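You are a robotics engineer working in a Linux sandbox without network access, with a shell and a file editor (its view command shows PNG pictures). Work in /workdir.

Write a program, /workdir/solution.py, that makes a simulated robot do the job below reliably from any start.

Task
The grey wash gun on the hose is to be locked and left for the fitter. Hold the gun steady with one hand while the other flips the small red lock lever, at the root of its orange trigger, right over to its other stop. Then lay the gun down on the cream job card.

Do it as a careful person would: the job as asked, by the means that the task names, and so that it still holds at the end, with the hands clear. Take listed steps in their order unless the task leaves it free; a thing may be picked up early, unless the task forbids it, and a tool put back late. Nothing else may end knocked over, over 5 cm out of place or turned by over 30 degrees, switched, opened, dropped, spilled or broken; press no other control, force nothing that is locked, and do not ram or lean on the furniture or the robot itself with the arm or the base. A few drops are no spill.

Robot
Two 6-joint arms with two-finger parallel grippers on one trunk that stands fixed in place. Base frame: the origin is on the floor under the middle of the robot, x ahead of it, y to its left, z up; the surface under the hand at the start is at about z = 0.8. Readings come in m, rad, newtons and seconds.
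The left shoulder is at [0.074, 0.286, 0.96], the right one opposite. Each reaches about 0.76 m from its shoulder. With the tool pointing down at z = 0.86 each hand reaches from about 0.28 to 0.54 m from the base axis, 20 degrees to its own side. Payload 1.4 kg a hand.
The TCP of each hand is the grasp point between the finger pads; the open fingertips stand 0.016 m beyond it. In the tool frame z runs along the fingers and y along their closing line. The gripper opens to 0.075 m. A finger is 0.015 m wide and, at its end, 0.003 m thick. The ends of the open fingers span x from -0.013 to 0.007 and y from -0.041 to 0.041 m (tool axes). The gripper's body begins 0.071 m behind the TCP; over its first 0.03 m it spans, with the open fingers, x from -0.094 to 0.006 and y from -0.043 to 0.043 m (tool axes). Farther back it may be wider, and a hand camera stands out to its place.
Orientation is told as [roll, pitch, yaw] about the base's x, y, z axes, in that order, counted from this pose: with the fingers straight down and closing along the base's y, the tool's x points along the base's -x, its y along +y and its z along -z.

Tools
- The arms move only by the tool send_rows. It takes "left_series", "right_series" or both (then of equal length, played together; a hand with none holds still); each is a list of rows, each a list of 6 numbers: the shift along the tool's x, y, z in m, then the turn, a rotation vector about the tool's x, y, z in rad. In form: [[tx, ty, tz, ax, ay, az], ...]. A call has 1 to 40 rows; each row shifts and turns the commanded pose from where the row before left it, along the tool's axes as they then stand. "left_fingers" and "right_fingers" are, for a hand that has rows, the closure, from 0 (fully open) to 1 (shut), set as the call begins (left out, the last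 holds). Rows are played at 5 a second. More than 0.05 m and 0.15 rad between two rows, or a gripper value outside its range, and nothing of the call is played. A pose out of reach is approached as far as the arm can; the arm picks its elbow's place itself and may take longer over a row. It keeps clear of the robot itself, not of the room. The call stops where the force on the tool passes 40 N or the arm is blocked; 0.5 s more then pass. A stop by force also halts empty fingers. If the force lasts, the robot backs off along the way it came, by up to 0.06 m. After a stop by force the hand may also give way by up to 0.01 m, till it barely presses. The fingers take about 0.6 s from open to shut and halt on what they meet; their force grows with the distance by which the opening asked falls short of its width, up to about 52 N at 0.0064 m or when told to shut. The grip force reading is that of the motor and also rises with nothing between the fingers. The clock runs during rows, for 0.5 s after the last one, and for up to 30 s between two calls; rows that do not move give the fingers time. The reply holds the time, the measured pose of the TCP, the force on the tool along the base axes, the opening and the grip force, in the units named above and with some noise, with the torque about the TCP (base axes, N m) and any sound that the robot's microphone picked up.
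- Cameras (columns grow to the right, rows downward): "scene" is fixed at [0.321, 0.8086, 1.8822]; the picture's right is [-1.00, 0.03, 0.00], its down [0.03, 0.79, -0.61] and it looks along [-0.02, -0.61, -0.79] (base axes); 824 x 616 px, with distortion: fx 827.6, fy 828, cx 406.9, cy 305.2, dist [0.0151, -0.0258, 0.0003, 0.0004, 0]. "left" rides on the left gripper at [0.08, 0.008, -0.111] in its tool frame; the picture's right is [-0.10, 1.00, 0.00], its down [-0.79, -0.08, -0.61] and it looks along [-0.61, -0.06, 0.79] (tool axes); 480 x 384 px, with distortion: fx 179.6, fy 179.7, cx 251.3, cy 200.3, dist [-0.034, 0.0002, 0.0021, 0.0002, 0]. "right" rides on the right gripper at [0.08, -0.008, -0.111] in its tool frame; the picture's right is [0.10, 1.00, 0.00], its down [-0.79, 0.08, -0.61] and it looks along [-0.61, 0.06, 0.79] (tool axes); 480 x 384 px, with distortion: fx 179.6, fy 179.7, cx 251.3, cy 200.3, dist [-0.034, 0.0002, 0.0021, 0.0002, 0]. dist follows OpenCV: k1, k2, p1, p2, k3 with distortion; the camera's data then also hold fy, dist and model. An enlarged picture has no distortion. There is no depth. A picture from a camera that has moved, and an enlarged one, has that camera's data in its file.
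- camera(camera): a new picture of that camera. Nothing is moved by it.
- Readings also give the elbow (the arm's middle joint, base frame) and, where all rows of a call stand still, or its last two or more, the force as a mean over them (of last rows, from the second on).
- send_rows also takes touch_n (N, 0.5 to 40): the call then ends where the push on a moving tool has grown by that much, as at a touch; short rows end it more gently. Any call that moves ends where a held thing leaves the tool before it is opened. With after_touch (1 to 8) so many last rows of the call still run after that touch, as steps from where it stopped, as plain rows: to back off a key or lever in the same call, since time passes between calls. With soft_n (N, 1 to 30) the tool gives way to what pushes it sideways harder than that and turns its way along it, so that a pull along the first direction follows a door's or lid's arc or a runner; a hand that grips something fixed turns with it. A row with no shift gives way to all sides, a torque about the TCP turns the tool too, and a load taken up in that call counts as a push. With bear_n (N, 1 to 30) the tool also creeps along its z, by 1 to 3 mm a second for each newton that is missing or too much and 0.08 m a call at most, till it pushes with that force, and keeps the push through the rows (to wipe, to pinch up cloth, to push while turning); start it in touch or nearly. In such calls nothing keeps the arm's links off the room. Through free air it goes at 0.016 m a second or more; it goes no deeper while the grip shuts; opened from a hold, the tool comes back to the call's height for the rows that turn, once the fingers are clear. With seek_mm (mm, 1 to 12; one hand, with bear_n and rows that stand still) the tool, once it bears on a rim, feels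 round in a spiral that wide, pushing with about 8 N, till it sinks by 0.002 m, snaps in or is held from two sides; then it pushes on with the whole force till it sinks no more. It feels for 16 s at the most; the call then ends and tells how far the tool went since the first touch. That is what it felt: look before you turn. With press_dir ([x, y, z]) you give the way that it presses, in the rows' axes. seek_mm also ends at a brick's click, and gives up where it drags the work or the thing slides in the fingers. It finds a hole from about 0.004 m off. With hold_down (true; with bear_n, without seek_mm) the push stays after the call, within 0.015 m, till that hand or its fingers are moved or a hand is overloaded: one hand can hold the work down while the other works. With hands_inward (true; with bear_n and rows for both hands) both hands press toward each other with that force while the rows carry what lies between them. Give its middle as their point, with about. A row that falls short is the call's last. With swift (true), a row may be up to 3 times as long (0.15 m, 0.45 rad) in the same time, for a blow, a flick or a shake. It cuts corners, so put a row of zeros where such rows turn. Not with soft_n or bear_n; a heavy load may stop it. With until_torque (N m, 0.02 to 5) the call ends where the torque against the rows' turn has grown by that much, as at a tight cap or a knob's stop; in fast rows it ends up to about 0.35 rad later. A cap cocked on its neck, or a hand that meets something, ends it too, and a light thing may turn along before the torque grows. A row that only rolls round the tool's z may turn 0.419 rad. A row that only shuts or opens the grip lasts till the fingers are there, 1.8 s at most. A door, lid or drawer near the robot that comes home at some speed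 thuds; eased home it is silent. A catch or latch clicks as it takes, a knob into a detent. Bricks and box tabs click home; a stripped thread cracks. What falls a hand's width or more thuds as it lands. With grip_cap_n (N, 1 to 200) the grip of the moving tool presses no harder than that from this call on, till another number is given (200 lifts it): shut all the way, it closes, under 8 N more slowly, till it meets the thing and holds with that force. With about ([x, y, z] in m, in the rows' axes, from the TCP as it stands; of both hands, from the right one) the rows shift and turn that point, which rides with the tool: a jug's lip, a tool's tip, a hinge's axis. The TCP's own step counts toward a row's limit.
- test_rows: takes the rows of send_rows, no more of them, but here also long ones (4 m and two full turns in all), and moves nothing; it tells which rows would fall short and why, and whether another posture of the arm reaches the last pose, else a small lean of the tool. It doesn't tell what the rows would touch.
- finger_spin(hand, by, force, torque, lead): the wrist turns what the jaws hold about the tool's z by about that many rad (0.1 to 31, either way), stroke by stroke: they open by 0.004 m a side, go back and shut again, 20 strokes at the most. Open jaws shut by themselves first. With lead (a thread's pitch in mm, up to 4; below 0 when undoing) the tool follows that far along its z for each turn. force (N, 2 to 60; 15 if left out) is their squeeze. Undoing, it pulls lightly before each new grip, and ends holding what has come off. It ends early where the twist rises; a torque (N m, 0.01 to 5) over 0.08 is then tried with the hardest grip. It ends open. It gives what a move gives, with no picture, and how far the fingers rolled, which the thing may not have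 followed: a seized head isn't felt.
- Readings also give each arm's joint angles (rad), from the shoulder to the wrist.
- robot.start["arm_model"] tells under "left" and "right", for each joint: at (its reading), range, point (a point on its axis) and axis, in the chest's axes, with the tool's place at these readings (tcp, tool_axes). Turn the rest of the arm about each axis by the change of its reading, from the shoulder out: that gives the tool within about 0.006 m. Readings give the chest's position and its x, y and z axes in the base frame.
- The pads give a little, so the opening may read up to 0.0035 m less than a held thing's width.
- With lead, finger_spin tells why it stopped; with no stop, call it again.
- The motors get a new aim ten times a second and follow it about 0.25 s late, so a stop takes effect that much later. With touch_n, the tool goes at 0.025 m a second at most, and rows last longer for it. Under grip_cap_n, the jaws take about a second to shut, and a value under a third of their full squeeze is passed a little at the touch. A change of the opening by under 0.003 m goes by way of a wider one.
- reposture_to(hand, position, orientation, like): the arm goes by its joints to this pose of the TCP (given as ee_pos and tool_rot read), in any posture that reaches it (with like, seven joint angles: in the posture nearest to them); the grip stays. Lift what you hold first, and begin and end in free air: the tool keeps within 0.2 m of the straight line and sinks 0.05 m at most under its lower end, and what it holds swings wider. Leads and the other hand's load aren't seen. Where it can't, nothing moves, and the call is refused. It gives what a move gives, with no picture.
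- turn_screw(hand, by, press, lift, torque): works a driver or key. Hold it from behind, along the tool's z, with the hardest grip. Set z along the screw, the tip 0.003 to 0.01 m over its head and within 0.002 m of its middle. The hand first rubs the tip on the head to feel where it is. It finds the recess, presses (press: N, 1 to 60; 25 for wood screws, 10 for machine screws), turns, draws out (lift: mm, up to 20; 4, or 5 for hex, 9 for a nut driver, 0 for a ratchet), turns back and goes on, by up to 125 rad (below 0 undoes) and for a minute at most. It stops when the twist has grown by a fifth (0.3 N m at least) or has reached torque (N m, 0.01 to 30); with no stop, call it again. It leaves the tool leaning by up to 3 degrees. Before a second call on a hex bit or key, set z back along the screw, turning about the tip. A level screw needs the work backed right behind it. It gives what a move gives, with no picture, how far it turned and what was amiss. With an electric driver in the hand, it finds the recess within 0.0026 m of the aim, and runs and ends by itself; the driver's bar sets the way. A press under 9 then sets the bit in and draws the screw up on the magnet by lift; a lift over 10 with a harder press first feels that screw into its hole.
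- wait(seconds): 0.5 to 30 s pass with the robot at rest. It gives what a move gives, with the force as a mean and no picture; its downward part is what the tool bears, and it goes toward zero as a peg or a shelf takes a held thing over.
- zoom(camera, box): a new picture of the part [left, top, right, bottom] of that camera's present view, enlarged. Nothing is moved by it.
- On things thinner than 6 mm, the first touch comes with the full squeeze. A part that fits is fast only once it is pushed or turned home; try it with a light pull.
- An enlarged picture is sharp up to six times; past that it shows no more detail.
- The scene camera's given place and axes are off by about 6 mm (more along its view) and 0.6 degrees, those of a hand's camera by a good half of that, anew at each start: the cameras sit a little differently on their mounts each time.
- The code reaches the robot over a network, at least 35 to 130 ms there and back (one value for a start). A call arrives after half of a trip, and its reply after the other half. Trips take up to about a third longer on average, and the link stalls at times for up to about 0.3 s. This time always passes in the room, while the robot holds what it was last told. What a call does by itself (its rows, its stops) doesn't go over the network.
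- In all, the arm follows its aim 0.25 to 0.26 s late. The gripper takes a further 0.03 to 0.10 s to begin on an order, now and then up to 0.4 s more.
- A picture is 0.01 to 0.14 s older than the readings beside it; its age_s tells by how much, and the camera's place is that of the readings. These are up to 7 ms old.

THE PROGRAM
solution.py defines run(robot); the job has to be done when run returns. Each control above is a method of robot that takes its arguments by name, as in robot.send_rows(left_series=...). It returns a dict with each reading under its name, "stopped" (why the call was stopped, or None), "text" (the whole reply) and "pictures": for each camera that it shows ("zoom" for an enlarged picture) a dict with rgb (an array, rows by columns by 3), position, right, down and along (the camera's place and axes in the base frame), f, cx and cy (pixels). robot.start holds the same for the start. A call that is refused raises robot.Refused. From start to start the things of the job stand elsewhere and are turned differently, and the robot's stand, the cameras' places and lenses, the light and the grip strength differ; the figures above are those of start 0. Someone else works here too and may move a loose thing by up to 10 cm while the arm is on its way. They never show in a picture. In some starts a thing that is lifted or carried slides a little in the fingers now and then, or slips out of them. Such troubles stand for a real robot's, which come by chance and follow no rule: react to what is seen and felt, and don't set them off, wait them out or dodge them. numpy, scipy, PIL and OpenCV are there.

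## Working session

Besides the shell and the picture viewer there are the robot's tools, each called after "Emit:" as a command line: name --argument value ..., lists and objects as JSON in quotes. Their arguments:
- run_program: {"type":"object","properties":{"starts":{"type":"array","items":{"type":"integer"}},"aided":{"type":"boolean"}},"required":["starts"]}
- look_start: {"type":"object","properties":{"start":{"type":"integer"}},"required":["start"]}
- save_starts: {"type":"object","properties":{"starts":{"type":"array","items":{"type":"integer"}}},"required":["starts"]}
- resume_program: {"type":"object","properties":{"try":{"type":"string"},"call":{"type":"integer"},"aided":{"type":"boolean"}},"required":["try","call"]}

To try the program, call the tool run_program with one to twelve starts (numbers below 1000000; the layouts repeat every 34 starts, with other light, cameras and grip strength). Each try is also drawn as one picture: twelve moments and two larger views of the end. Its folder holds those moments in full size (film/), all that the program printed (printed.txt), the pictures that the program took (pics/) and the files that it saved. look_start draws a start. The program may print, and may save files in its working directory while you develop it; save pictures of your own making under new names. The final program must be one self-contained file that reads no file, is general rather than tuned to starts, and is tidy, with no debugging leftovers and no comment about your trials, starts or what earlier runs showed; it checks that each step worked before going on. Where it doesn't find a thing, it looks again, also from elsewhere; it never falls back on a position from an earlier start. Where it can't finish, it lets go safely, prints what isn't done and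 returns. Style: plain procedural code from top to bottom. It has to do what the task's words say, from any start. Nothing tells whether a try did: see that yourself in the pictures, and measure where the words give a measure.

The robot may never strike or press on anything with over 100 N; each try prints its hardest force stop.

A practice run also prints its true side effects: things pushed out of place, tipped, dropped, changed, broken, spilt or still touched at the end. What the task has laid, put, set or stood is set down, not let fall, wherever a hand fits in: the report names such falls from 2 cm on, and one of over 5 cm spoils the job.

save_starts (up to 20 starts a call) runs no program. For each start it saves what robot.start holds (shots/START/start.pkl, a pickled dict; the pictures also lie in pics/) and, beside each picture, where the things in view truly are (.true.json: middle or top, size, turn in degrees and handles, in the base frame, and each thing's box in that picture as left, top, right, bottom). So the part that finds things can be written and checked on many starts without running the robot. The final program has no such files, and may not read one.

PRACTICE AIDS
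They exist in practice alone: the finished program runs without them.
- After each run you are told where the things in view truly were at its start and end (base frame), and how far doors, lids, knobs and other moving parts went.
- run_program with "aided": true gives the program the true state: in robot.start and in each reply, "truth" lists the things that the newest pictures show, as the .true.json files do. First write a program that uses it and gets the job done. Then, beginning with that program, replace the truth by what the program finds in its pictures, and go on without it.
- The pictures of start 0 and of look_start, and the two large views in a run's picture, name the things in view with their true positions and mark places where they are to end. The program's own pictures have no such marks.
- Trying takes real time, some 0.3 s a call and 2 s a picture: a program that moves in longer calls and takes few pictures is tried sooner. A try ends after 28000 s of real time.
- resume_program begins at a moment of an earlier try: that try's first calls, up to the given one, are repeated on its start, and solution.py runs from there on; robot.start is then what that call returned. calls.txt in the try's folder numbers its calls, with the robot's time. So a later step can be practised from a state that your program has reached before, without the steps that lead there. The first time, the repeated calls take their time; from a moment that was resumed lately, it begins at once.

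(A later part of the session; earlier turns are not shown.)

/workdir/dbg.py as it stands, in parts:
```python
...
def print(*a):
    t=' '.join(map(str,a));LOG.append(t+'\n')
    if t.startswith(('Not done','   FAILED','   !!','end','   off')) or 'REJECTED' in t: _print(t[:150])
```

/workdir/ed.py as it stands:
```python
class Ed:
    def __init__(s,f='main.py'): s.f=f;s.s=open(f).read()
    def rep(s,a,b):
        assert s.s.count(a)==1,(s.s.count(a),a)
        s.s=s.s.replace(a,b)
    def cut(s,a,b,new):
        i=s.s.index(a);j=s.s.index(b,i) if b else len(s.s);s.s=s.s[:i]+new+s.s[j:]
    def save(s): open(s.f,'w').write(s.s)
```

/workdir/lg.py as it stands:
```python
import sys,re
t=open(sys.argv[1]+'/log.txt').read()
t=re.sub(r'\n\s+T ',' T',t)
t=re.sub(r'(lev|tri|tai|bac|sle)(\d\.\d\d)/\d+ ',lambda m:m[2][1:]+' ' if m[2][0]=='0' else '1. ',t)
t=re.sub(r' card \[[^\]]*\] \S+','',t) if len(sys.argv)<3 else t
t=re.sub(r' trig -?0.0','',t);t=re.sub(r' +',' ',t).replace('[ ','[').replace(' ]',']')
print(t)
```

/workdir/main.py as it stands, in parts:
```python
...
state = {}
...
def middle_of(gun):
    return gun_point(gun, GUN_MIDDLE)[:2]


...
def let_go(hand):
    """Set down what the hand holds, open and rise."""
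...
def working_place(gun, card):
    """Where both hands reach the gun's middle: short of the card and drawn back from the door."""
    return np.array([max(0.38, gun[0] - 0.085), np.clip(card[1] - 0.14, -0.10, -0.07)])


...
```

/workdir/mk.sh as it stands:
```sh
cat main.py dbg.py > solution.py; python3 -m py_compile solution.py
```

```bash
cd /workdir && for s in 4 5 6; do echo == $s; python3 lg.py runs/013_start$s x | sed -n '/bring_over_card/,$p' | sed -E 's/ (\.[0-9]{2}|1\.)( (\.[0-9]{2}|1\.)){4}//; s/ att \[[^]]*\]//; s/ lock 30.0//' | cut -c1-220; done
```

```text
== 4
91.2 > bring_over_card left
 follow scene [406.3 148.9] marks 312 T [350. -68. 812.] ax [0.01, 0.0] yaw 2 foot 0.798 card [414. 137.] -141.0
91.2 > carry left
93.7 glide left [393.4 -54.7 831.9] err [-2.2 3.4 -14.6] F [1.1, 1.3, -5.1] w 0.0476 
 look34 left [344.4 -69.6 825.8] [-2.3 -0.1 4.2 30.] tip [49.4 20.2 -7.5] T[348. -65. 818.] ax [0.03, -0.02] yaw 2 foot 0.8 card [414. 137.] -141.0
95.3 glide left [391.2 -51.3 831.5] err [0.4 0.1 -1.3] F [1.2, 1.6, -5.3] w 0.0476 
 look35 left [344.7 -69.3 838.6] [-2.1 0. 4.1 30.] tip [49.4 20.1 -7.5] T[348. -65. 831.] ax [0.03, -0.02] yaw 2 foot 0.812 card [414. 137.] -141.0
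97.7 glide left [402.8 31.9 831.4] err [-5.6 -4.5 -0.4] F [4.1, -4.9, -3.5] w 0.0476 
 look36 left [350.1 10.3 840.6] [-2.6 1.5 3. 30.] tip [49.6 20. -7.3] T[350. 12. 835.] ax [0.06, -0.01] yaw 1 foot 0.813 card [414. 137.] -141.0
 follow left [414.5 138.1] marks 312 T [350. 12. 835.] ax [0.06, -0.01] yaw 1 foot 0.813 card [414. 137.] -141.0
97.7 > carry left
101.3 glide left [415.3 152.8 830.3] err [-4. -4.6 -2.9] F [4.5, -3.0, -3.3] w 0.0476 
 look37 left [364.5 130.4 838.1] [-3.1 2.6 3.9 30.] tip [49.8 20.1 -7.3] T[363. 129. 835.] ax [0.08, 0.02] yaw 1 foot 0.809 card [414. 137.] -141.0
 follow left None marks 312 T [363. 129. 835.] ax [0.08, 0.02] yaw 1 foot 0.809 card [414. 137.] -141.0
 follow scene [406.3 148.8] marks 312 T [363. 129. 835.] ax [0.08, 0.02] yaw 1 foot 0.809 card [414. 137.] -141.0
101.3 > let_go left
101.3 > set_down left
104.3 glide left [411.4 148.2 804.2] err [3.4 -1. 5.3] F [-0.4, -1.1, 1.4] w 0.0476 
105.5 glide left [411.4 148.2 804.2] err [3.2 -1.6 4.2] F [-2.5, 0.4, 3.4] w 0.0475 
105.5 > set_fingers left
 width 0.0578
109.2 glide left [417.1 145.5 870.] err [3.7 -0.6 -2.7] F [-0.2, -0.3, -2.0] w 0.0578 
109.2 > go_to_rest left
111.3 > go_to_rest right
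111.3 > find_gun
 look38 scene [359.7 139.8 816.5] [0.6 0.1 -1.1 29.1] T[367. 126. 812.] ax [0.0, 0.01] yaw -1 foot 0.799 card [414. 137.] -141.0
 look39 scene [359.6 139.8 816.4] [0.5 0.1 -1.1 29.1] T[367. 126. 812.] ax [0.0, 0.01] yaw -1 foot 0.799 card [414. 137.] -141.0
 follow scene [408.3 148.9] marks 312 T [367. 126. 812.] ax [0.0, 0.01] yaw -1 foot 0.799 card [414. 137.] -141.0
 off [2.7 10.]
end 111.3

== 5
56.5 > bring_over_card left
 follow scene [463.9 203.6] marks 295 T [344. -75. 812.] ax [0.01, 0.0] yaw 3 foot 0.798 card [464. 201.] 91.0
56.5 > carry left
60.5 glide left [391.8 -50.5 826.7] err [-3.2 5.8 -12.6] F [1.4, -0.7, -5.2] w 0.0474 
 look23 left [339.6 -65.7 823.4] [1.7 3.3 0.9 30.] tip [50.4 20.6 -7.2] T[341. -69. 820.] ax [0.03, -0.03] yaw 2 foot 0.8 card [464. 201.] 91.0
62.2 glide left [388.6 -44.8 826.5] err [-0.5 0.8 -0.5] F [-3.7, 3.8, -3.5] w 0.0474 
 look24 left [339.2 -64.9 835.1] [2. 3.5 1. 30.] tip [50.4 20.6 -7.1] T[341. -69. 832.] ax [0.03, -0.04] yaw 3 foot 0.812 card [464. 201.] 91.0
66.0 glide left [440.5 113.1 826.5] err [-3.8 -7.2 -2.5] F [5.3, -2.9, -3.1] w 0.0474 
 look25 left [384.6 96.4 834.7] [1.9 4. -11.6 30.] tip [50.4 20.4 -7.5] T[383. 92. 834.] ax [0.05, -0.04] yaw -10 foot 0.809 card [464. 201.] 91.0
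 follow left [471.1 201.3] marks 295 T [383. 92. 834.] ax [0.05, -0.04] yaw -10 foot 0.809 card [464. 201.] 91.0
66.0 > carry left
70.1 glide left [478. 220.2 825.1] err [-1.4 -4.2 3.3] F [-6.4, 0.0, -1.8] w 0.0474 
 look26 left [424.1 206.4 839.] [1.2 3.8 -11.4 30.] tip [50.9 20.5 -7.5] T[422. 202. 839.] ax [0.06, -0.03] yaw -10 foot 0.816 card [464. 201.] 91.0
 follow left None marks 295 T [422. 202. 839.] ax [0.06, -0.03] yaw -10 foot 0.816 card [464. 201.] 91.0
 follow scene None marks 295 T [422. 202. 840.] ax [0.06, -0.03] yaw -10 foot 0.816 card [464. 201.] 91.0
70.1 > let_go left
70.1 > set_down left
73.1 glide left [476.6 216. 800.1] err [3.9 -1.8 4.8] F [2.2, -0.1, 0.5] w 0.047 
74.2 glide left [476.6 216. 800.1] err [3.6 -0.8 3.7] F [-1.8, -0.5, 1.8] w 0.047 
74.2 > set_fingers left
 width 0.0568
79.0 glide left [479.8 213.1 870.] err [6.5 2.1 -1.4] F [-0.4, 0.2, -2.1] w 0.0568 
79.0 > go_to_rest left
81.4 > go_to_rest right
81.4 > find_gun
 look27 scene [432.3 210.2 820.2] [-0.5 -0.6 -23.9 29.2] T[429. 205. 812.] ax [0.0, 0.0] yaw -24 foot 0.799 card [464. 200.] 91.0
 look28 scene [432.4 210.2 820.3] [-0.5 -0.6 -23.9 29.2] T[429. 205. 812.] ax [0.0, 0.0] yaw -24 foot 0.799 card [464. 200.] 91.0
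 follow scene [467.9 202.7] marks 295 T [429. 205. 812.] ax [0.0, 0.0] yaw -24 foot 0.799 card [464. 200.] 91.0
 off [-6.6 11.2]
end 81.4

== 6
87.4 > bring_over_card left
 follow scene [493.6 88.6] marks 284 T [346. -76. 812.] ax [-0.03, 0.01] yaw 3 foot 0.799 card [488. 93.] 29.0
87.4 > carry left
89.7 glide left [396.6 -47.2 826.9] err [-2.2 3.5 -13.1] F [1.5, 0.7, -5.4] w 0.048 
 look33 left [345.8 -68.6 819.3] [3.7 -0.5 4.9 30.] tip [49.2 20.8 -7.3] T[343. -73. 820.] ax [-0.01, -0.02] yaw 3 foot 0.806 card [488. 93.] 29.0
91.3 glide left [394.4 -43.7 826.7] err [-0.6 0.4 -0.6] F [1.1, 0.5, -5.6] w 0.048 
 look34 left [345.3 -67.4 832.] [4. -0.5 4.9 30.] tip [49. 20.1 -7.6] T[343. -72. 832.] ax [-0.01, -0.02] yaw 3 foot 0.818 card [488. 93.] 29.0
93.8 glide left [435.5 16.3 826.4] err [-13. -5.5 -5.5] F [3.9, -5.4, -4.5] w 0.048 
 look35 left [371.7 -7.8 829.] [4. 1.7 -2.1 30.] tip [49.1 20.5 -7.5] T[367. -14. 830.] ax [0.03, -0.02] yaw -5 foot 0.812 card [488. 93.] 29.0
 follow left [490.4 103.4] marks 284 T [367. -14. 830.] ax [0.03, -0.02] yaw -5 foot 0.812 card [488. 93.] 29.0
93.8 > carry left
98.1 glide left [494.2 123.8 824.2] err [-9.2 -1.9 -3.4] F [-0.7, 0.2, -3.7] w 0.0476 
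 look36 left [434.7 102.3 830.9] [3.4 3.7 -1.4 30.] tip [49.2 21. -7.7] T[432. 99. 832.] ax [0.04, -0.02] yaw -5 foot 0.812 card [488. 93.] 29.0
 follow left None marks 284 T [432. 99. 832.] ax [0.04, -0.02] yaw -5 foot 0.812 card [488. 93.] 29.0
 follow scene [493.7 88.6] marks 284 T [432. 99. 832.] ax [0.04, -0.02] yaw -5 foot 0.812 card [488. 93.] 29.0
98.1 > carry left
100.1 glide left [495.9 120.6 822.1] err [3.5 -3.4 11.2] F [-6.0, 2.2, -2.4] w 0.0475 
 look37 left [449.5 95.7 842.4] [2.8 2.4 1.1 30.] tip [49.3 20.8 -7.8] T[447. 92. 844.] ax [0.02, 0.0] yaw -2 foot 0.829 card [488. 93.] 29.0
 follow left [489.9 98.3] marks 284 T [447. 92. 844.] ax [0.02, 0.0] yaw -2 foot 0.829 card [488. 93.] 29.0
100.1 > let_go left
100.1 > set_down left
103.3 glide left [499.4 117.2 798.1] err [4.9 -1.1 3.3] F [0.3, -0.5, 0.7] w 0.0471 
104.7 glide left [499.4 117.2 798.1] err [4.8 -1.9 3.4] F [3.9, -1.8, -0.7] w 0.0472 
104.7 > set_fingers left
 width 0.0578
108.5 glide left [508.3 114.5 870.] err [2.2 -0.3 -0.7] F [2.0, -1.3, -0.8] w 0.0578 
108.5 > go_to_rest left
111.2 > go_to_rest right
111.2 > find_gun
 look38 scene [458.2 96. 813.8] [-0.2 -0.2 -19.5 28.8] T[452. 99. 812.] ax [0.01, 0.01] yaw -20 foot 0.799 card [487. 91.] 18.0
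 look39 scene [458.2 96. 813.9] [-0.2 -0.2 -19.5 28.8] T[452. 99. 812.] ax [0.01, 0.01] yaw -20 foot 0.799 card [487. 91.] 18.0
 follow scene [494.1 86.1] marks 284 T [452. 99. 812.] ax [0.01, 0.01] yaw -20 foot 0.799 card [487. 91.] 18.0
 off [-7.5 5.5]
end 111.2
```

```bash
cd /workdir && for s in 8; do echo == $s; python3 lg.py runs/013_start$s x | sed -n '/bring_over_card/,$p' | grep -v go_to_rest| sed -E 's/ (\.[0-9]{2}|1\.)( (\.[0-9]{2}|1\.)){4}//; s/ att \[[^]]*\]//; s/ lock 30.0//; s/ card .*//' | cut -c1-220; done
```

```text
== 8
91.2 > bring_over_card left
 follow scene [391.3 269.] marks 299 T [348. -76. 812.] ax [-0.01, 0.01] yaw 2 foot 0.799
91.2 > carry left
 !! ['stopped in row 7 (left hand): the held thing left the tool; the commanded pose is now the measured one']
94.0 glide left [398.6 -48.8 835.2] err [-4.3 -5.4 -0.4] F [0.9, -2.9, 0.0] w 0.0002 STOPPED
 FAILED carry
 FAILED bring_over_card
94.0 > let_go left
95.3 glide left [394.3 -54.2 870.] err [-1.1 0.5 -3.2] F [-1.8, 3.6, -2.4] w 0.0002 
98.1 > find_gun
 look35 scene [354.1 -82. 819.2] [-0.5 0.1 15.4 28.6] T[340. -80. 812.] ax [0.0, 0.01] yaw 15 foot 0.798
 look36 scene [354.1 -82. 819.1] [-0.5 0.1 15.4 28.6] T[340. -80. 812.] ax [0.0, 0.01] yaw 15 foot 0.798
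 follow scene None marks 299 T [340. -80. 812.] ax [0.0, 0.01] yaw 15 foot 0.798
 look37 left [344. -69.6 800.8] [0.5 1.2 16.7 28.6] tip [22.9 263.5 148.8] T[340. -80. 812.] ax [0.0, 0.01] yaw 15 foot 0.798
 follow left None marks 299 T [340. -80. 812.] ax [0.0, 0.01] yaw 15 foot 0.798
 look38 right [347.1 -85.2 813.9] [0.5 1.3 13.2 28.6] tip [-111.3 -155.1 126.7] T[340. -80. 812.] ax [0.0, 0.01] yaw 15 foot 0.798
 follow right None marks 299 T [340. -80. 812.] ax [0.0, 0.01] yaw 15 foot 0.798
 off None
98.1 > let_go left
98.1 > let_go right
98.1 > find_gun
 look39 scene [354. -82. 819.1] [-0.6 -0.1 15.5 28.6] T[340. -80. 812.] ax [0.0, 0.01] yaw 15 foot 0.798
98.1 > take left
98.1 > hover left
 look40 left [341.6 -72. 809.7] [-1.2 1.1 15.7 28.6] tip [46.6 8.7 63.] T[340. -80. 812.] ax [0.0, 0.01] yaw 15 foot 0.798
105.3 > close_in left
107.5 glide left [384.1 -38.9 836.8] err [-0.5 0.1 -3.1] F [2.5, -4.0, -0.3] w 0.0607 
 look41 left [344.5 -71.6 809.4] [-0.3 1. 16.3 28.6] tip [46.9 21.4 22.7] T[340. -80. 812.] ax [0.0, 0.01] yaw 15 foot 0.798
108.9 glide left [385.5 -38. 820.] err [0.6 -0.3 2.5] F [-1.2, 0.5, 1.3] w 0.0607 
 look42 left [344.1 -72. 809.] [-0.1 0.9 16.2 28.6] tip [50.3 21.5 11.9] T[340. -80. 812.] ax [0.0, 0.01] yaw 15 foot 0.798
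110.4 glide left [384.5 -37.2 802.3] err [1.7 -1.2 1.7] F [0.4, -0.8, 1.9] w 0.0607 
 look43 left [343.1 -73.1 808.7] [0.1 1. 16.2 28.6] tip [51.7 22.2 -6.3] T[340. -80. 812.] ax [0.0, 0.01] yaw 15 foot 0.798
111.6 glide left [383.3 -38.5 802.1] err [2. -0.8 1.7] F [0.4, 0.9, 1.4] w 0.0607 
 look44 left [342.7 -73.3 809.] [0.2 1. 16.2 28.6] tip [51.3 21.7 -6.9] T[340. -80. 812.] ax [0.0, 0.01] yaw 15 foot 0.798
111.6 > set_fingers left
 width 0.0468
 look45 left [343. -70.9 808.6] [0.3 1.1 16. 30.] tip [50.5 20. -6.8] T[340. -77. 812.] ax [0.0, 0.01] yaw 14 foot 0.798
113.6 > bring_over_card left
 follow scene [391.3 268.9] marks 299 T [340. -77. 812.] ax [0.0, 0.01] yaw 14 foot 0.798
113.6 > carry left
116.3 glide left [385.4 -38.8 825.6] err [-4.7 5.5 -14.2] F [0.1, 0.7, -5.3] w 0.0468 
 look46 left [338.4 -65.7 816.7] [1.9 2.4 16. 30.] tip [50.5 20.3 -7.1] T[335. -72. 818.] ax [0.03, -0.02] yaw 15 foot 0.8
117.9 glide left [380.7 -33.3 825.2] err [-1.4 1.7 -1.3] F [3.1, -4.4, -5.2] w 0.0468 
 look47 left [337. -63.8 829.1] [2.3 2.9 15.9 30.] tip [50.5 20. -6.8] T[334. -70. 830.] ax [0.04, -0.03] yaw 15 foot 0.811
 !! ['stopped in row 10 (left hand): the held thing left the tool; the commanded pose is now the measured one']
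120.5 glide left [389.2 180.8 825.4] err [-2.1 -139.4 9.4] F [-2.8, 2.3, 0.5] w 0.0001 STOPPED
 FAILED carry
 FAILED bring_over_card
120.5 > let_go left
121.9 glide left [387.1 41.4 870.] err [0.5 -0.4 -3.5] F [3.5, -2.1, -1.1] w 0.0001 
124.2 > find_gun
 look48 scene [347.3 -45. 819.] [-0.5 0.1 14.4 28.4] T[333. -42. 812.] ax [0.0, 0.01] yaw 13 foot 0.798
 look49 scene [347.4 -45. 819.] [-0.5 0.1 14.4 28.4] T[333. -42. 812.] ax [0.0, 0.01] yaw 13 foot 0.798
 follow scene None marks 299 T [333. -42. 812.] ax [0.0, 0.01] yaw 13 foot 0.798
 look50 left [336.9 -32. 801.4] [0.1 1.1 15.7 28.4] tip [13.8 226. 148.1] T[333. -42. 812.] ax [0.0, 0.01] yaw 13 foot 0.798
 follow left None marks 299 T [333. -42. 812.] ax [0.0, 0.01] yaw 13 foot 0.798
 look51 right [342.8 -46.9 813.3] [0.4 0.9 12. 28.4] tip [-110.7 -196.2 128.] T[333. -42. 812.] ax [0.0, 0.01] yaw 13 foot 0.798
 follow right None marks 299 T [333. -42. 812.] ax [0.0, 0.01] yaw 13 foot 0.798
 off None
124.2 > let_go left
124.2 > let_go right
124.2 > find_gun
 look52 scene [347.3 -45. 819.] [-0.5 0.1 14.4 28.4] T[333. -42. 812.] ax [0.0, 0.01] yaw 13 foot 0.798
124.2 > take left
124.2 > hover left
 look53 left [334.9 -35. 809.2] [-1.4 1.2 14.8 28.4] tip [48.3 7. 66.2] T[333. -42. 812.] ax [0.0, 0.01] yaw 13 foot 0.798
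131.6 > close_in left
134.0 glide left [378.1 -2.3 836.2] err [0.5 -1.8 3.7] F [0.8, -1.8, 1.2] w 0.0602 
 look54 left [336.9 -34.2 808.3] [-0.6 1.1 15.3 28.4] tip [48.1 18.8 30.3] T[333. -42. 812.] ax [0.0, 0.01] yaw 13 foot 0.798
135.8 glide left [378.7 -1.1 818.6] err [1. -0.6 2.9] F [-1.3, 0.6, 1.7] w 0.0602 
 look55 left [337.5 -34.5 808.2] [-0.3 1. 15.3 28.4] tip [49.8 21.4 11.8] T[333. -42. 812.] ax [0.0, 0.01] yaw 13 foot 0.798
137.3 glide left [378.5 -0.4 801.4] err [1. -1.2 1.7] F [-2.6, 2.0, 2.5] w 0.0602 
 look56 left [337. -35.5 808.4] [0. 1.2 15.3 28.4] tip [50.8 22.3 -6.8] T[333. -42. 812.] ax [0.0, 0.01] yaw 13 foot 0.798
137.3 > set_fingers left
 width 0.0476
 look57 left [336.6 -33.2 808.4] [0.3 1.3 15.1 30.] tip [50.4 20.1 -6.9] T[333. -40. 812.] ax [0.0, 0.01] yaw 14 foot 0.798
139.3 > bring_over_card left
 follow scene [391.3 268.9] marks 299 T [333. -40. 812.] ax [0.0, 0.01] yaw 14 foot 0.798
139.3 > carry left
141.8 glide left [379.5 -1.7 825.1] err [-6. 6. -13.2] F [-2.5, 1.3, -4.9] w 0.0476 
 look58 left [331.1 -27.1 817.4] [2. 2.6 15.1 30.] tip [49.9 19.9 -7.] T[328. -33. 820.] ax [0.03, -0.02] yaw 13 foot 0.801
143.4 glide left [373.5 4.3 825.] err [-0.2 0.4 -0.7] F [0.0, 0.1, -5.4] w 0.0476 
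 look59 left [331. -26.6 829.3] [2.2 2.8 15. 30.] tip [49.8 20. -6.6] T[328. -33. 832.] ax [0.03, -0.02] yaw 14 foot 0.813
147.4 glide left [386.4 181. 825.4] err [1.6 -2.3 1.2] F [3.7, -2.4, -3.8] w 0.0476 
 look60 left [340.7 155.2 831.9] [1.9 2.3 4.7 30.] tip [50. 20.4 -6.6] T[339. 151. 836.] ax [0.01, -0.02] yaw 3 foot 0.821
 follow left [383.2 275.6] marks 299 T [339. 151. 836.] ax [0.01, -0.02] yaw 3 foot 0.821
147.4 > carry left
150.9 glide left [384.7 295.4 825.1] err [8.9 -4.3 1.5] F [5.0, -1.5, -1.7] w 0.0476 
 look61 left [346.7 267.3 831.4] [0.7 1.1 5.4 30.] tip [49.8 20. -6.6] T[346. 265. 836.] ax [-0.02, -0.01] yaw 4 foot 0.823
 follow left None marks 299 T [346. 265. 836.] ax [-0.02, -0.01] yaw 4 foot 0.823
 follow scene [391.3 268.9] marks 299 T [346. 265. 836.] ax [-0.02, -0.01] yaw 4 foot 0.823
150.9 > carry left
152.8 glide left [389.1 300.9 825.5] err [3.5 -0.4 1.7] F [9.3, -2.4, -3.6] w 0.0476 
 look62 left [344.6 277.8 831.8] [0.3 0.2 4.2 30.] tip [50.2 20. -6.9] T[344. 276. 836.] ax [-0.03, 0.0] yaw 2 foot 0.823
 follow left None marks 299 T [344. 276. 836.] ax [-0.03, 0.0] yaw 2 foot 0.823
 follow scene [391.3 268.9] marks 299 T [337. 277. 835.] ax [-0.01, -0.01] yaw 2 foot 0.822
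152.8 > let_go left
152.8 > set_down left
156.0 glide left [392.6 300.5 800.8] err [-8.6 0.6 -0.] F [0.5, -0.2, 2.6] w 0.0472 
156.0 > set_fingers left
 width 0.057
160.6 glide left [384.5 300.7 870.] err [2.7 1. -1.4] F [-1.1, -0.5, -3.4] w 0.057 
162.7 > find_gun
 look63 scene [349.6 271. 819.5] [-0.4 -0. 1.5 28.2] T[336. 276. 812.] ax [0.0, 0.0] yaw 1 foot 0.799
 look64 scene [349.5 270.9 819.4] [-0.3 -0. 1.5 28.2] T[336. 276. 812.] ax [0.0, 0.0] yaw 1 foot 0.799
 follow scene [398.1 266.5] marks 299 T [336. 276. 812.] ax [0.0, 0.0] yaw 1 foot 0.799
 off [2.6 -5.7]
end 162.7
```

```bash
cd /workdir && cat > rel.py <<'E'
import re,glob,sys,numpy as np
for d in sorted(glob.glob('runs/01[0-9]_*')+glob.glob('runs/02[0-9]_*')):
    try: L=open(d+'/log.txt').read().split('\n')
    except: continue
    p0=None;prev=None;armed=False
    for l in L:
        m=re.search(r'T \[\s*(\S+)\s+(\S+)\s+(\S+)\].* yaw (\S+) foot (\S+)(?: card \[\s*(\S+)\s+(\S+?)\s*\] (\S+))?',l)
        if '> set_down' in l: armed=1
        if '> set_fingers' in l and armed: armed=2
        if '> push_lever' in l: armed=0
        if m:
            v=[float(x) if x else np.nan for x in m.groups()]
            if p0 is None: p0=v
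            if armed==2:
                print(d[5:],'p0',p0[:2],'at',v[:2],'d',(v[0]-p0[0],v[1]-p0[1]),'yaw',prev[3],'->',v[3],'card turn',v[7]-prev[7],'lock' in l and re.search(r'lock (\S+)',l)[1]);armed=0
            prev=v
E
python3 rel.py
```

```text
011_start0 p0 [399.0, -169.0] at [346.0, -77.0] d (-53.0, 92.0) yaw -1.0 -> -1.0 card turn 0.0 0.0
011_start0 p0 [399.0, -169.0] at [337.0, 290.0] d (-62.0, 459.0) yaw -2.0 -> -3.0 card turn -1.0 30.0
011_start1 p0 [499.0, -119.0] at [388.0, -85.0] d (-111.0, 34.0) yaw -1.0 -> 18.0 card turn 0.0 0.0
011_start1 p0 [499.0, -119.0] at [439.0, 362.0] d (-60.0, 481.0) yaw -0.0 -> -8.0 card turn 0.0 30.0
011_start14 p0 [399.0, -69.0] at [439.0, 348.0] d (40.0, 417.0) yaw -2.0 -> -18.0 card turn 0.0 30.0
011_start15 p0 [449.0, -169.0] at [361.0, -143.0] d (-88.0, 26.0) yaw -1.0 -> 12.0 card turn 0.0 0.0
011_start15 p0 [449.0, -169.0] at [359.0, -140.0] d (-90.0, 29.0) yaw -1.0 -> 13.0 card turn 0.0 0.0
011_start15 p0 [449.0, -169.0] at [358.0, -140.0] d (-91.0, 29.0) yaw -0.0 -> 13.0 card turn 0.0 0.0
012_start12 p0 [449.0, -69.0] at [352.0, -85.0] d (-97.0, -16.0) yaw 6.0 -> 20.0 card turn 0.0 0.0
012_start12 p0 [449.0, -69.0] at [459.0, 354.0] d (10.0, 423.0) yaw 1.0 -> -18.0 card turn -2.0 30.0
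012_start15 p0 [449.0, -169.0] at [355.0, -101.0] d (-94.0, 68.0) yaw -2.0 -> 9.0 card turn 0.0 0.0
012_start15 p0 [449.0, -169.0] at [353.0, -103.0] d (-96.0, 66.0) yaw -1.0 -> 11.0 card turn 0.0 30.0
012_start2 p0 [449.0, -119.0] at [347.0, -77.0] d (-102.0, 42.0) yaw 2.0 -> 14.0 card turn 0.0 0.0
012_start2 p0 [449.0, -119.0] at [474.0, 278.0] d (25.0, 397.0) yaw 2.0 -> -18.0 card turn -11.0 30.0
012_start22 p0 [499.0, -119.0] at [378.0, -66.0] d (-121.0, 53.0) yaw 1.0 -> 5.0 card turn 0.0 0.0
012_start22 p0 [499.0, -119.0] at [511.0, 156.0] d (12.0, 275.0) yaw -2.0 -> -22.0 card turn -1.0 30.0
012_start31 p0 [449.0, -169.0] at [346.0, -94.0] d (-103.0, 75.0) yaw 1.0 -> 12.0 card turn 0.0 0.0
012_start31 p0 [449.0, -169.0] at [357.0, 15.0] d (-92.0, 184.0) yaw 0.0 -> 0.0 card turn 0.0 30.0
013_start15 p0 [449.0, -169.0] at [358.0, -102.0] d (-91.0, 67.0) yaw -3.0 -> 10.0 card turn 0.0 0.0
013_start15 p0 [449.0, -169.0] at [452.0, 24.0] d (3.0, 193.0) yaw -2.0 -> -16.0 card turn -1.0 30.0
013_start2 p0 [449.0, -119.0] at [347.0, -75.0] d (-102.0, 44.0) yaw 1.0 -> 14.0 card turn 0.0 0.0
013_start2 p0 [449.0, -119.0] at [470.0, 280.0] d (21.0, 399.0) yaw -8.0 -> -20.0 card turn -5.0 30.0
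013_start27 p0 [399.0, -119.0] at [286.0, 278.0] d (-113.0, 397.0) yaw -2.0 -> 1.0 card turn 2.0 30.0
013_start3 p0 [449.0, -119.0] at [348.0, -80.0] d (-101.0, 39.0) yaw 6.0 -> 15.0 card turn 0.0 0.0
013_start3 p0 [449.0, -119.0] at [404.0, 88.0] d (-45.0, 207.0) yaw 1.0 -> -2.0 card turn 0.0 30.0
013_start4 p0 [449.0, -119.0] at [349.0, -75.0] d (-100.0, 44.0) yaw 0.0 -> 14.0 card turn 0.0 0.0
013_start4 p0 [449.0, -119.0] at [367.0, 126.0] d (-82.0, 245.0) yaw 1.0 -> -1.0 card turn 0.0 30.0
013_start5 p0 [399.0, -69.0] at [429.0, 205.0] d (30.0, 274.0) yaw -10.0 -> -24.0 card turn 0.0 30.0
013_start6 p0 [449.0, -119.0] at [351.0, -92.0] d (-98.0, 27.0) yaw 4.0 -> 16.0 card turn 0.0 0.0
013_start6 p0 [449.0, -119.0] at [452.0, 99.0] d (3.0, 218.0) yaw -2.0 -> -20.0 card turn -11.0 30.0
013_start8 p0 [449.0, -119.0] at [343.0, -80.0] d (-106.0, 39.0) yaw 5.0 -> 16.0 card turn 0.0 0.0
013_start8 p0 [449.0, -119.0] at [336.0, 276.0] d (-113.0, 395.0) yaw 2.0 -> 1.0 card turn 0.0 30.0
```

```bash
cd /workdir && python3 - <<'E'
from ed import Ed
e=Ed()
e.rep('''
# How far the stiff hose turns the free gun (rad) for each metre that it is moved along x and y.
HOSE_SWING = np.array([-1.8, -0.55])
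''','')
e.rep("GUN_MIDDLE = np.array([46, 0, 0]) / 1000","GUN_MIDDLE = np.array([50, -5, 0]) / 1000")
e.rep('''def bring_over_card(''','''def hose_swing(place):
    """Roughly how far the stiff hose turns the free gun at this place, from how it lay at first."""
    ahead, aside = place - state['home']
    return -2.6 * ahead - 0.3 * np.tanh(aside / 0.15)


def bring_over_card(''')
e.rep("found[5] + HOSE_SWING @ (aim - middle_of(found))","found[5] + hose_swing(aim) - hose_swing(middle_of(found))")
e.rep('''        bring_over_card(hand, card)
        let_go(hand)
''','''        arrived = bring_over_card(hand, card)
        let_go(hand)
        if not arrived:
            continue
''')
e.rep('''        place = working_place(gun, card)
''','''        state['home'], place = middle_of(gun), working_place(gun, card)
''')
e.save()
E
sh mk.sh
```

```text
(no output)
```

Emit:
run_program --starts '[9,10,11,13,16,17,19,20,21,23,25,26]' --aided true

```text
start 9: the program ran to its end; ended at 112 s after 112 calls; force stops 0; side effects: none; picture: runs/014_start9/film.png
truly, at the start (base frame, m): wash gun middle [0.459, -0.128, 0.811], turned -120.0 degrees; trigger lock middle [0.405, -0.128, 0.812], turned to 0.0 degrees (shut 0.0, open 30.0); job card middle [0.453, 0.138, 0.8], turned 25.0 degrees; wash gun trigger middle [0.436, -0.136, 0.812], turned to -0.0 degrees (shut 0.0, open 14.0); sponge middle [0.32, -0.49, 0.816]
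truly, at the end (base frame, m): wash gun middle [0.456, 0.127, 0.812], turned -155.0 degrees; trigger lock middle [0.41, 0.148, 0.812], turned to 30.0 degrees (shut 0.0, open 30.0); job card middle [0.453, 0.138, 0.8], turned 25.0 degrees; wash gun trigger middle [0.432, 0.128, 0.812], turned to -0.0 degrees (shut 0.0, open 14.0); sponge middle [0.32, -0.49, 0.816]; spray bottle middle [0.35, -0.63, 0.935], turned -70.0 degrees; pin rack middle [0.665, 0.37, 0.812], turned -90.0 degrees
truly, parts that move: trigger lock turns from 0 (shut) to 30 (open) degrees: 0 at the start, 0 to 30 on the way, 30 at the end; wash gun trigger turns from 0 (shut) to 14 (open) degrees: -0 at the start, -0 to -0 on the way, -0 at the end
   off [3.8 1. ]
end 108.7

start 10: the program ran to its end; ended at 121 s after 115 calls; force stops 0; side effects: none; picture: runs/014_start10/film.png
truly, at the start (base frame, m): wash gun middle [0.509, -0.178, 0.811], turned -120.0 degrees; trigger lock middle [0.455, -0.179, 0.812], turned to 0.0 degrees (shut 0.0, open 30.0); job card middle [0.482, 0.222, 0.8], turned 73.0 degrees; wash gun trigger middle [0.486, -0.186, 0.812], turned to -0.0 degrees (shut 0.0, open 14.0); sponge middle [0.37, -0.54, 0.816]; spray bottle middle [0.4, -0.68, 0.935], turned -70.0 degrees
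truly, at the end (base frame, m): wash gun middle [0.501, 0.218, 0.812], turned -136.0 degrees; trigger lock middle [0.454, 0.236, 0.812], turned to 30.0 degrees (shut 0.0, open 30.0); job card middle [0.482, 0.221, 0.8], turned 73.0 degrees; wash gun trigger middle [0.477, 0.217, 0.812], turned to -0.0 degrees (shut 0.0, open 14.0); sponge middle [0.37, -0.54, 0.816]; spray bottle middle [0.4, -0.68, 0.935], turned -70.0 degrees
truly, parts that move: trigger lock turns from 0 (shut) to 30 (open) degrees: 0 at the start, 0 to 30 on the way, 30 at the end; wash gun trigger turns from 0 (shut) to 14 (open) degrees: -0 at the start, -0 to -0 on the way, -0 at the end
   off [-9.  -5.2]
end 118.3

start 11: the program ran to its end; ended at 135 s after 140 calls; force stops 0; side effects: none; picture: runs/014_start11/film.png
truly, at the start (base frame, m): wash gun middle [0.509, -0.128, 0.811], turned -120.0 degrees; trigger lock middle [0.455, -0.129, 0.812], turned to 0.0 degrees (shut 0.0, open 30.0); job card middle [0.454, 0.051, 0.8], turned 46.0 degrees; wash gun trigger middle [0.486, -0.136, 0.812], turned to -0.0 degrees (shut 0.0, open 14.0); sponge middle [0.37, -0.49, 0.816]; spray bottle middle [0.4, -0.63, 0.935], turned -70.0 degrees
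truly, at the end (base frame, m): wash gun middle [0.46, 0.04, 0.812], turned -137.0 degrees; trigger lock middle [0.413, 0.057, 0.812], turned to 30.0 degrees (shut 0.0, open 30.0); job card middle [0.455, 0.048, 0.8], turned 44.0 degrees; wash gun trigger middle [0.436, 0.039, 0.812], turned to -0.0 degrees (shut 0.0, open 14.0); sponge middle [0.37, -0.49, 0.816]; spray bottle middle [0.4, -0.63, 0.935], turned -70.0 degrees
truly, parts that move: trigger lock turns from 0 (shut) to 30 (open) degrees: 0 at the start, 0 to 30 on the way, 30 at the end; wash gun trigger turns from 0 (shut) to 14 (open) degrees: -0 at the start, -0 to -0 on the way, -0 at the end
   off [1.8 0.6]
end 132.2

start 13: the program ran to its end; ended at 97 s after 108 calls; force stops 0; side effects: none; picture: runs/014_start13/film.png
truly, at the start (base frame, m): wash gun middle [0.459, -0.128, 0.811], turned -120.0 degrees; trigger lock middle [0.405, -0.128, 0.812], turned to 0.0 degrees (shut 0.0, open 30.0); job card middle [0.393, 0.121, 0.8], turned 77.0 degrees; wash gun trigger middle [0.436, -0.136, 0.812], turned to -0.0 degrees (shut 0.0, open 14.0); sponge middle [0.32, -0.49, 0.816]; spray bottle middle [0.35, -0.63, 0.935], turned -70.0 degrees
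truly, at the end (base frame, m): wash gun middle [0.4, 0.109, 0.812], turned -140.0 degrees; trigger lock middle [0.351, 0.119, 0.812], turned to 30.0 degrees (shut 0.0, open 30.0); job card middle [0.393, 0.12, 0.8], turned 77.0 degrees; wash gun trigger middle [0.376, 0.104, 0.812], turned to -0.0 degrees (shut 0.0, open 14.0); sponge middle [0.32, -0.49, 0.816]; spray bottle middle [0.35, -0.63, 0.935], turned -70.0 degrees; pin rack middle [0.665, 0.37, 0.812], turned -90.0 degrees
truly, parts that move: trigger lock turns from 0 (shut) to 30 (open) degrees: 0 at the start, 0 to 30 on the way, 30 at the end; wash gun trigger turns from 0 (shut) to 14 (open) degrees: -0 at the start, -0 to -0 on the way, -0 at the end
   off [1.9 4.1]
end 95.1

start 16: the program ran to its end; ended at 127 s after 124 calls; force stops 0; side effects: none; picture: runs/014_start16/film.png
truly, at the start (base frame, m): wash gun middle [0.509, -0.128, 0.811], turned -120.0 degrees; trigger lock middle [0.455, -0.129, 0.812], turned to 0.0 degrees (shut 0.0, open 30.0); job card middle [0.416, 0.19, 0.8], turned -10.0 degrees; wash gun trigger middle [0.486, -0.136, 0.812], turned to -0.0 degrees (shut 0.0, open 14.0); sponge middle [0.37, -0.49, 0.816]
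truly, at the end (base frame, m): wash gun middle [0.425, 0.184, 0.812], turned -127.0 degrees; trigger lock middle [0.375, 0.19, 0.812], turned to 30.0 degrees (shut 0.0, open 30.0); job card middle [0.416, 0.19, 0.8], turned -10.0 degrees; wash gun trigger middle [0.402, 0.177, 0.812], turned to -0.0 degrees (shut 0.0, open 14.0); sponge middle [0.37, -0.49, 0.816]; spray bottle middle [0.4, -0.63, 0.935], turned -70.0 degrees
truly, parts that move: trigger lock turns from 0 (shut) to 30 (open) degrees: 0 at the start, 0 to 30 on the way, 30 at the end; wash gun trigger turns from 0 (shut) to 14 (open) degrees: -0 at the start, -0 to -0 on the way, -0 at the end
   off [-0.1  1.1]
end 124.1

start 17: the program ran to its end; ended at 114 s after 106 calls; force stops 0; side effects: none; picture: runs/014_start17/film.png
truly, at the start (base frame, m): wash gun middle [0.509, -0.078, 0.811], turned -120.0 degrees; trigger lock middle [0.455, -0.079, 0.812], turned to 0.0 degrees (shut 0.0, open 30.0); job card middle [0.417, 0.156, 0.8], turned 152.0 degrees; wash gun trigger middle [0.486, -0.086, 0.812], turned to -0.0 degrees (shut 0.0, open 14.0); sponge middle [0.37, -0.44, 0.816]; spray bottle middle [0.4, -0.58, 0.935], turned -70.0 degrees
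truly, at the end (base frame, m): wash gun middle [0.424, 0.14, 0.812], turned -155.0 degrees; trigger lock middle [0.376, 0.155, 0.812], turned to 30.0 degrees (shut 0.0, open 30.0); job card middle [0.415, 0.152, 0.8], turned 153.0 degrees; wash gun trigger middle [0.4, 0.137, 0.812], turned to -0.0 degrees (shut 0.0, open 14.0); sponge middle [0.37, -0.44, 0.816]
truly, parts that move: trigger lock turns from 0 (shut) to 30 (open) degrees: 0 at the start, 0 to 30 on the way, 30 at the end; wash gun trigger turns from 0 (shut) to 14 (open) degrees: -0 at the start, -0 to -0 on the way, -0 at the end
   off [-0.5  5.3]
end 111.2

start 19: the program ran to its end; ended at 85 s after 91 calls; force stops 0; side effects: none; picture: runs/014_start19/film.png
truly, at the start (base frame, m): wash gun middle [0.459, -0.128, 0.811], turned -120.0 degrees; trigger lock middle [0.405, -0.128, 0.812], turned to 0.0 degrees (shut 0.0, open 30.0); job card middle [0.359, 0.196, 0.8], turned 161.0 degrees; spray bottle trigger middle [0.337, -0.596, 1.025], turned to -0.0 degrees (shut 0.0, open 20.0); sponge middle [0.32, -0.49, 0.816]; spray bottle middle [0.35, -0.63, 0.935], turned -70.0 degrees; wash gun trigger middle [0.436, -0.136, 0.812], turned to -0.0 degrees (shut 0.0, open 14.0); rag middle [0.34, -0.842, 0.803]
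truly, at the end (base frame, m): wash gun middle [0.376, 0.195, 0.812], turned -139.0 degrees; trigger lock middle [0.326, 0.197, 0.812], turned to 30.0 degrees (shut 0.0, open 30.0); job card middle [0.362, 0.198, 0.8], turned 161.0 degrees; wash gun trigger middle [0.354, 0.186, 0.812], turned to -0.0 degrees (shut 0.0, open 14.0); sponge middle [0.32, -0.49, 0.816]; spray bottle middle [0.35, -0.63, 0.935], turned -70.0 degrees
truly, parts that move: trigger lock turns from 0 (shut) to 30 (open) degrees: 0 at the start, 0 to 30 on the way, 30 at the end; spray bottle trigger turns from 0 (shut) to 20 (open) degrees: -0 at the start, -0 to -0 on the way, -0 at the end; wash gun trigger turns from 0 (shut) to 14 (open) degrees: -0 at the start, -0 to -0 on the way, -0 at the end
   off [-5.1 -2.1]
end 82.6

start 20: the program ran to its end; ended at 101 s after 109 calls; force stops 0; side effects: none; picture: runs/014_start20/film.png
truly, at the start (base frame, m): wash gun middle [0.459, -0.178, 0.811], turned -120.0 degrees; trigger lock middle [0.405, -0.178, 0.812], turned to 0.0 degrees (shut 0.0, open 30.0); job card middle [0.404, 0.164, 0.8], turned -95.0 degrees; wash gun trigger middle [0.436, -0.186, 0.812], turned to -0.0 degrees (shut 0.0, open 14.0); sponge middle [0.32, -0.54, 0.816]; spray bottle middle [0.35, -0.68, 0.935], turned -70.0 degrees
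truly, at the end (base frame, m): wash gun middle [0.421, 0.165, 0.812], turned -135.0 degrees; trigger lock middle [0.373, 0.178, 0.812], turned to 30.0 degrees (shut 0.0, open 30.0); job card middle [0.404, 0.164, 0.8], turned -95.0 degrees; wash gun trigger middle [0.397, 0.161, 0.812], turned to -0.0 degrees (shut 0.0, open 14.0); sponge middle [0.32, -0.54, 0.816]; spray bottle middle [0.35, -0.68, 0.935], turned -70.0 degrees; pin rack middle [0.665, 0.32, 0.812], turned -90.0 degrees
truly, parts that move: trigger lock turns from 0 (shut) to 30 (open) degrees: 0 at the start, 0 to 30 on the way, 30 at the end; wash gun trigger turns from 0 (shut) to 14 (open) degrees: -0 at the start, -0 to -0 on the way, -0 at the end
   off [-8.9 -7.2]
end 98.3

start 21: the program ran to its end; ended at 145 s after 147 calls; force stops 0; side effects: none; picture: runs/014_start21/film.png
truly, at the start (base frame, m): wash gun middle [0.509, -0.078, 0.811], turned -120.0 degrees; trigger lock middle [0.455, -0.079, 0.812], turned to 0.0 degrees (shut 0.0, open 30.0); job card middle [0.404, 0.234, 0.8], turned -139.0 degrees; wash gun trigger middle [0.486, -0.086, 0.812], turned to -0.0 degrees (shut 0.0, open 14.0); sponge middle [0.37, -0.44, 0.816]; spray bottle middle [0.4, -0.58, 0.935], turned -70.0 degrees
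truly, at the end (base frame, m): wash gun middle [0.415, 0.22, 0.812], turned -133.0 degrees; trigger lock middle [0.367, 0.235, 0.812], turned to 30.0 degrees (shut 0.0, open 30.0); job card middle [0.404, 0.229, 0.8], turned -137.0 degrees; wash gun trigger middle [0.391, 0.217, 0.812], turned to -0.0 degrees (shut 0.0, open 14.0); sponge middle [0.37, -0.44, 0.816]; spray bottle middle [0.4, -0.58, 0.935], turned -70.0 degrees
truly, parts that move: trigger lock turns from 0 (shut) to 30 (open) degrees: 0 at the start, 0 to 30 on the way, 30 at the end; wash gun trigger turns from 0 (shut) to 14 (open) degrees: -0 at the start, -0 to -0 on the way, -0 at the end
   off [-11.2 -15.7]
   off [-0.9 -0.1]
end 141.4

start 23: the program ran to its end; ended at 121 s after 117 calls; force stops 0; side effects: none; picture: runs/014_start23/film.png
truly, at the start (base frame, m): wash gun middle [0.509, -0.128, 0.811], turned -120.0 degrees; trigger lock middle [0.455, -0.129, 0.812], turned to 0.0 degrees (shut 0.0, open 30.0); job card middle [0.431, 0.226, 0.8], turned -167.0 degrees; wash gun trigger middle [0.486, -0.136, 0.812], turned to -0.0 degrees (shut 0.0, open 14.0); sponge middle [0.37, -0.49, 0.816]; spray bottle middle [0.4, -0.63, 0.935], turned -70.0 degrees
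truly, at the end (base frame, m): wash gun middle [0.439, 0.209, 0.812], turned -126.0 degrees; trigger lock middle [0.389, 0.217, 0.812], turned to 30.0 degrees (shut 0.0, open 30.0); job card middle [0.431, 0.226, 0.8], turned -167.0 degrees; wash gun trigger middle [0.415, 0.203, 0.812], turned to -0.0 degrees (shut 0.0, open 14.0); sponge middle [0.37, -0.49, 0.816]; spray bottle middle [0.4, -0.63, 0.935], turned -70.0 degrees
truly, parts that move: trigger lock turns from 0 (shut) to 30 (open) degrees: 0 at the start, 0 to 30 on the way, 30 at the end; wash gun trigger turns from 0 (shut) to 14 (open) degrees: -0 at the start, -0 to -0 on the way, -0 at the end
   off [ 1.1 10.8]
end 118.4

start 25: the program ran to its end; ended at 115 s after 119 calls; force stops 0; side effects: none; picture: runs/014_start25/film.png
truly, at the start (base frame, m): wash gun middle [0.509, -0.178, 0.811], turned -120.0 degrees; trigger lock middle [0.455, -0.179, 0.812], turned to 0.0 degrees (shut 0.0, open 30.0); job card middle [0.46, 0.202, 0.8], turned -124.0 degrees; wash gun trigger middle [0.486, -0.186, 0.812], turned to -0.0 degrees (shut 0.0, open 14.0); sponge middle [0.37, -0.54, 0.816]
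truly, at the end (base frame, m): wash gun middle [0.473, 0.199, 0.812], turned -129.0 degrees; trigger lock middle [0.425, 0.211, 0.812], turned to 30.0 degrees (shut 0.0, open 30.0); job card middle [0.46, 0.202, 0.8], turned -124.0 degrees; wash gun trigger middle [0.45, 0.195, 0.812], turned to -0.0 degrees (shut 0.0, open 14.0); sponge middle [0.37, -0.54, 0.816]; spray bottle middle [0.4, -0.68, 0.935], turned -70.0 degrees
truly, parts that move: trigger lock turns from 0 (shut) to 30 (open) degrees: 0 at the start, 0 to 30 on the way, 30 at the end; wash gun trigger turns from 0 (shut) to 14 (open) degrees: -0 at the start, -0 to -0 on the way, -0 at the end
   off [-3.5 -4. ]
end 112.9

start 26: the program ran to its end; ended at 120 s after 123 calls; force stops 0; side effects: none; picture: runs/014_start26/film.png
truly, at the start (base frame, m): wash gun middle [0.509, -0.128, 0.811], turned -120.0 degrees; trigger lock middle [0.455, -0.129, 0.812], turned to 0.0 degrees (shut 0.0, open 30.0); job card middle [0.5, 0.153, 0.8], turned -92.0 degrees; wash gun trigger middle [0.486, -0.136, 0.812], turned to -0.0 degrees (shut 0.0, open 14.0); sponge middle [0.37, -0.49, 0.816]
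truly, at the end (base frame, m): wash gun middle [0.507, 0.143, 0.812], turned -145.0 degrees; trigger lock middle [0.463, 0.167, 0.812], turned to 30.0 degrees (shut 0.0, open 30.0); job card middle [0.5, 0.152, 0.8], turned -92.0 degrees; wash gun trigger middle [0.483, 0.145, 0.812], turned to -0.0 degrees (shut 0.0, open 14.0); sponge middle [0.37, -0.49, 0.816]; spray bottle middle [0.4, -0.63, 0.935], turned -70.0 degrees
truly, parts that move: trigger lock turns from 0 (shut) to 30 (open) degrees: 0 at the start, 0 to 30 on the way, 30 at the end; wash gun trigger turns from 0 (shut) to 14 (open) degrees: -0 at the start, -0 to -0 on the way, -0 at the end
   off [0.  0.1]
end 117.8
```

```bash
cd /workdir && cat > ends.py <<'E'
import sys,glob,cv2,numpy as np,pickle
ims=[]
for d in sorted(glob.glob(sys.argv[1]+'*')):
    f=sorted(glob.glob(d+'/film/*.png'))[-1]
    g=sorted(glob.glob(d+'/pics/*zoom*.png'))
    im=cv2.imread(g[-1]) if g else cv2.imread(f)
    im=cv2.resize(im,(412,308),interpolation=cv2.INTER_AREA)
    cv2.putText(im,d.split('/')[-1],(5,18),0,0.55,(0,255,255),2);ims.append(im)
while len(ims)%4: ims.append(np.zeros_like(ims[0]))
cv2.imwrite('v/ends.png',np.vstack([np.hstack(ims[i:i+4]) for i in range(0,len(ims),4)]))
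E
ls runs/014_start9/pics | tail -4; python3 ends.py runs/014_; for s in 11 21; do echo == $s; python3 lg.py runs/014_start$s x | grep -E '>|FAIL|off|unreach' | grep -v go_to_rest | cut -c1-40 | tr '\n' ';'; done
```

```text
127_zoom.json
127_zoom.png
128_zoom.json
128_zoom.png
== 11
0.0 > find_gun;0.0 > find_card;0.0 > let_go left;0.0 > let_go right;7.3 > find_gun; unreachable left_series left hand would;7.3 > take right;7.3 > hover right;12.0 > close_in right;20.4 > set_fingers right;22.4 > carry right;29.0 > let_go left;29.0 > let_go right;29.0 > set_down right;32.8 > set_fingers right;39.5 > find_gun;39.5 > take left;39.5 > hover left;43.9 > close_in left;50.8 > set_fingers left;52.8 > carry left;58.4 > set_down left;66.5 > push_lever;66.5 > hover right;68.5 > close_in right;91.2 > push_lever;91.2 > hover right;93.2 > close_in right;112.0 > bring_over_card left;112.0 > carry left;117.8 > carry left;121.4 > let_go left;121.4 > set_down left;125.9 > set_fingers left;132.2 > find_gun; off [1.8 0.6];== 21
0.0 > find_gun;0.0 > find_card;0.0 > let_go left;0.0 > let_go right;6.8 > find_gun; unreachable left_series left hand would;6.8 > take right;6.8 > hover right;11.6 > close_in right;18.6 > set_fingers right;20.6 > carry right;27.4 > let_go left;27.4 > let_go right;27.4 > set_down right;30.1 > set_fingers right;36.8 > find_gun;36.8 > take left;36.8 > hover left;42.8 > close_in left;48.5 > set_fingers left;54.5 > push_lever;54.5 > hover right;56.8 > close_in right;78.4 > bring_over_card left;78.4 > carry left;88.5 > carry left;92.8 > carry left;95.7 > let_go left;95.7 > set_down left;101.5 > set_fingers left;107.7 > find_gun; off [-11.2 -15.7];107.7 > let_go left;107.7 > let_go right;107.7 > find_gun;107.7 > take left;107.7 > hover left;114.6 > close_in left;123.0 > set_fingers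 left;125.0 > bring_over_card left;125.0 > carry left;130.9 > let_go left;130.9 > set_down left;135.5 > set_fingers left;141.4 > find_gun; off [-0.9 -0.1];
```

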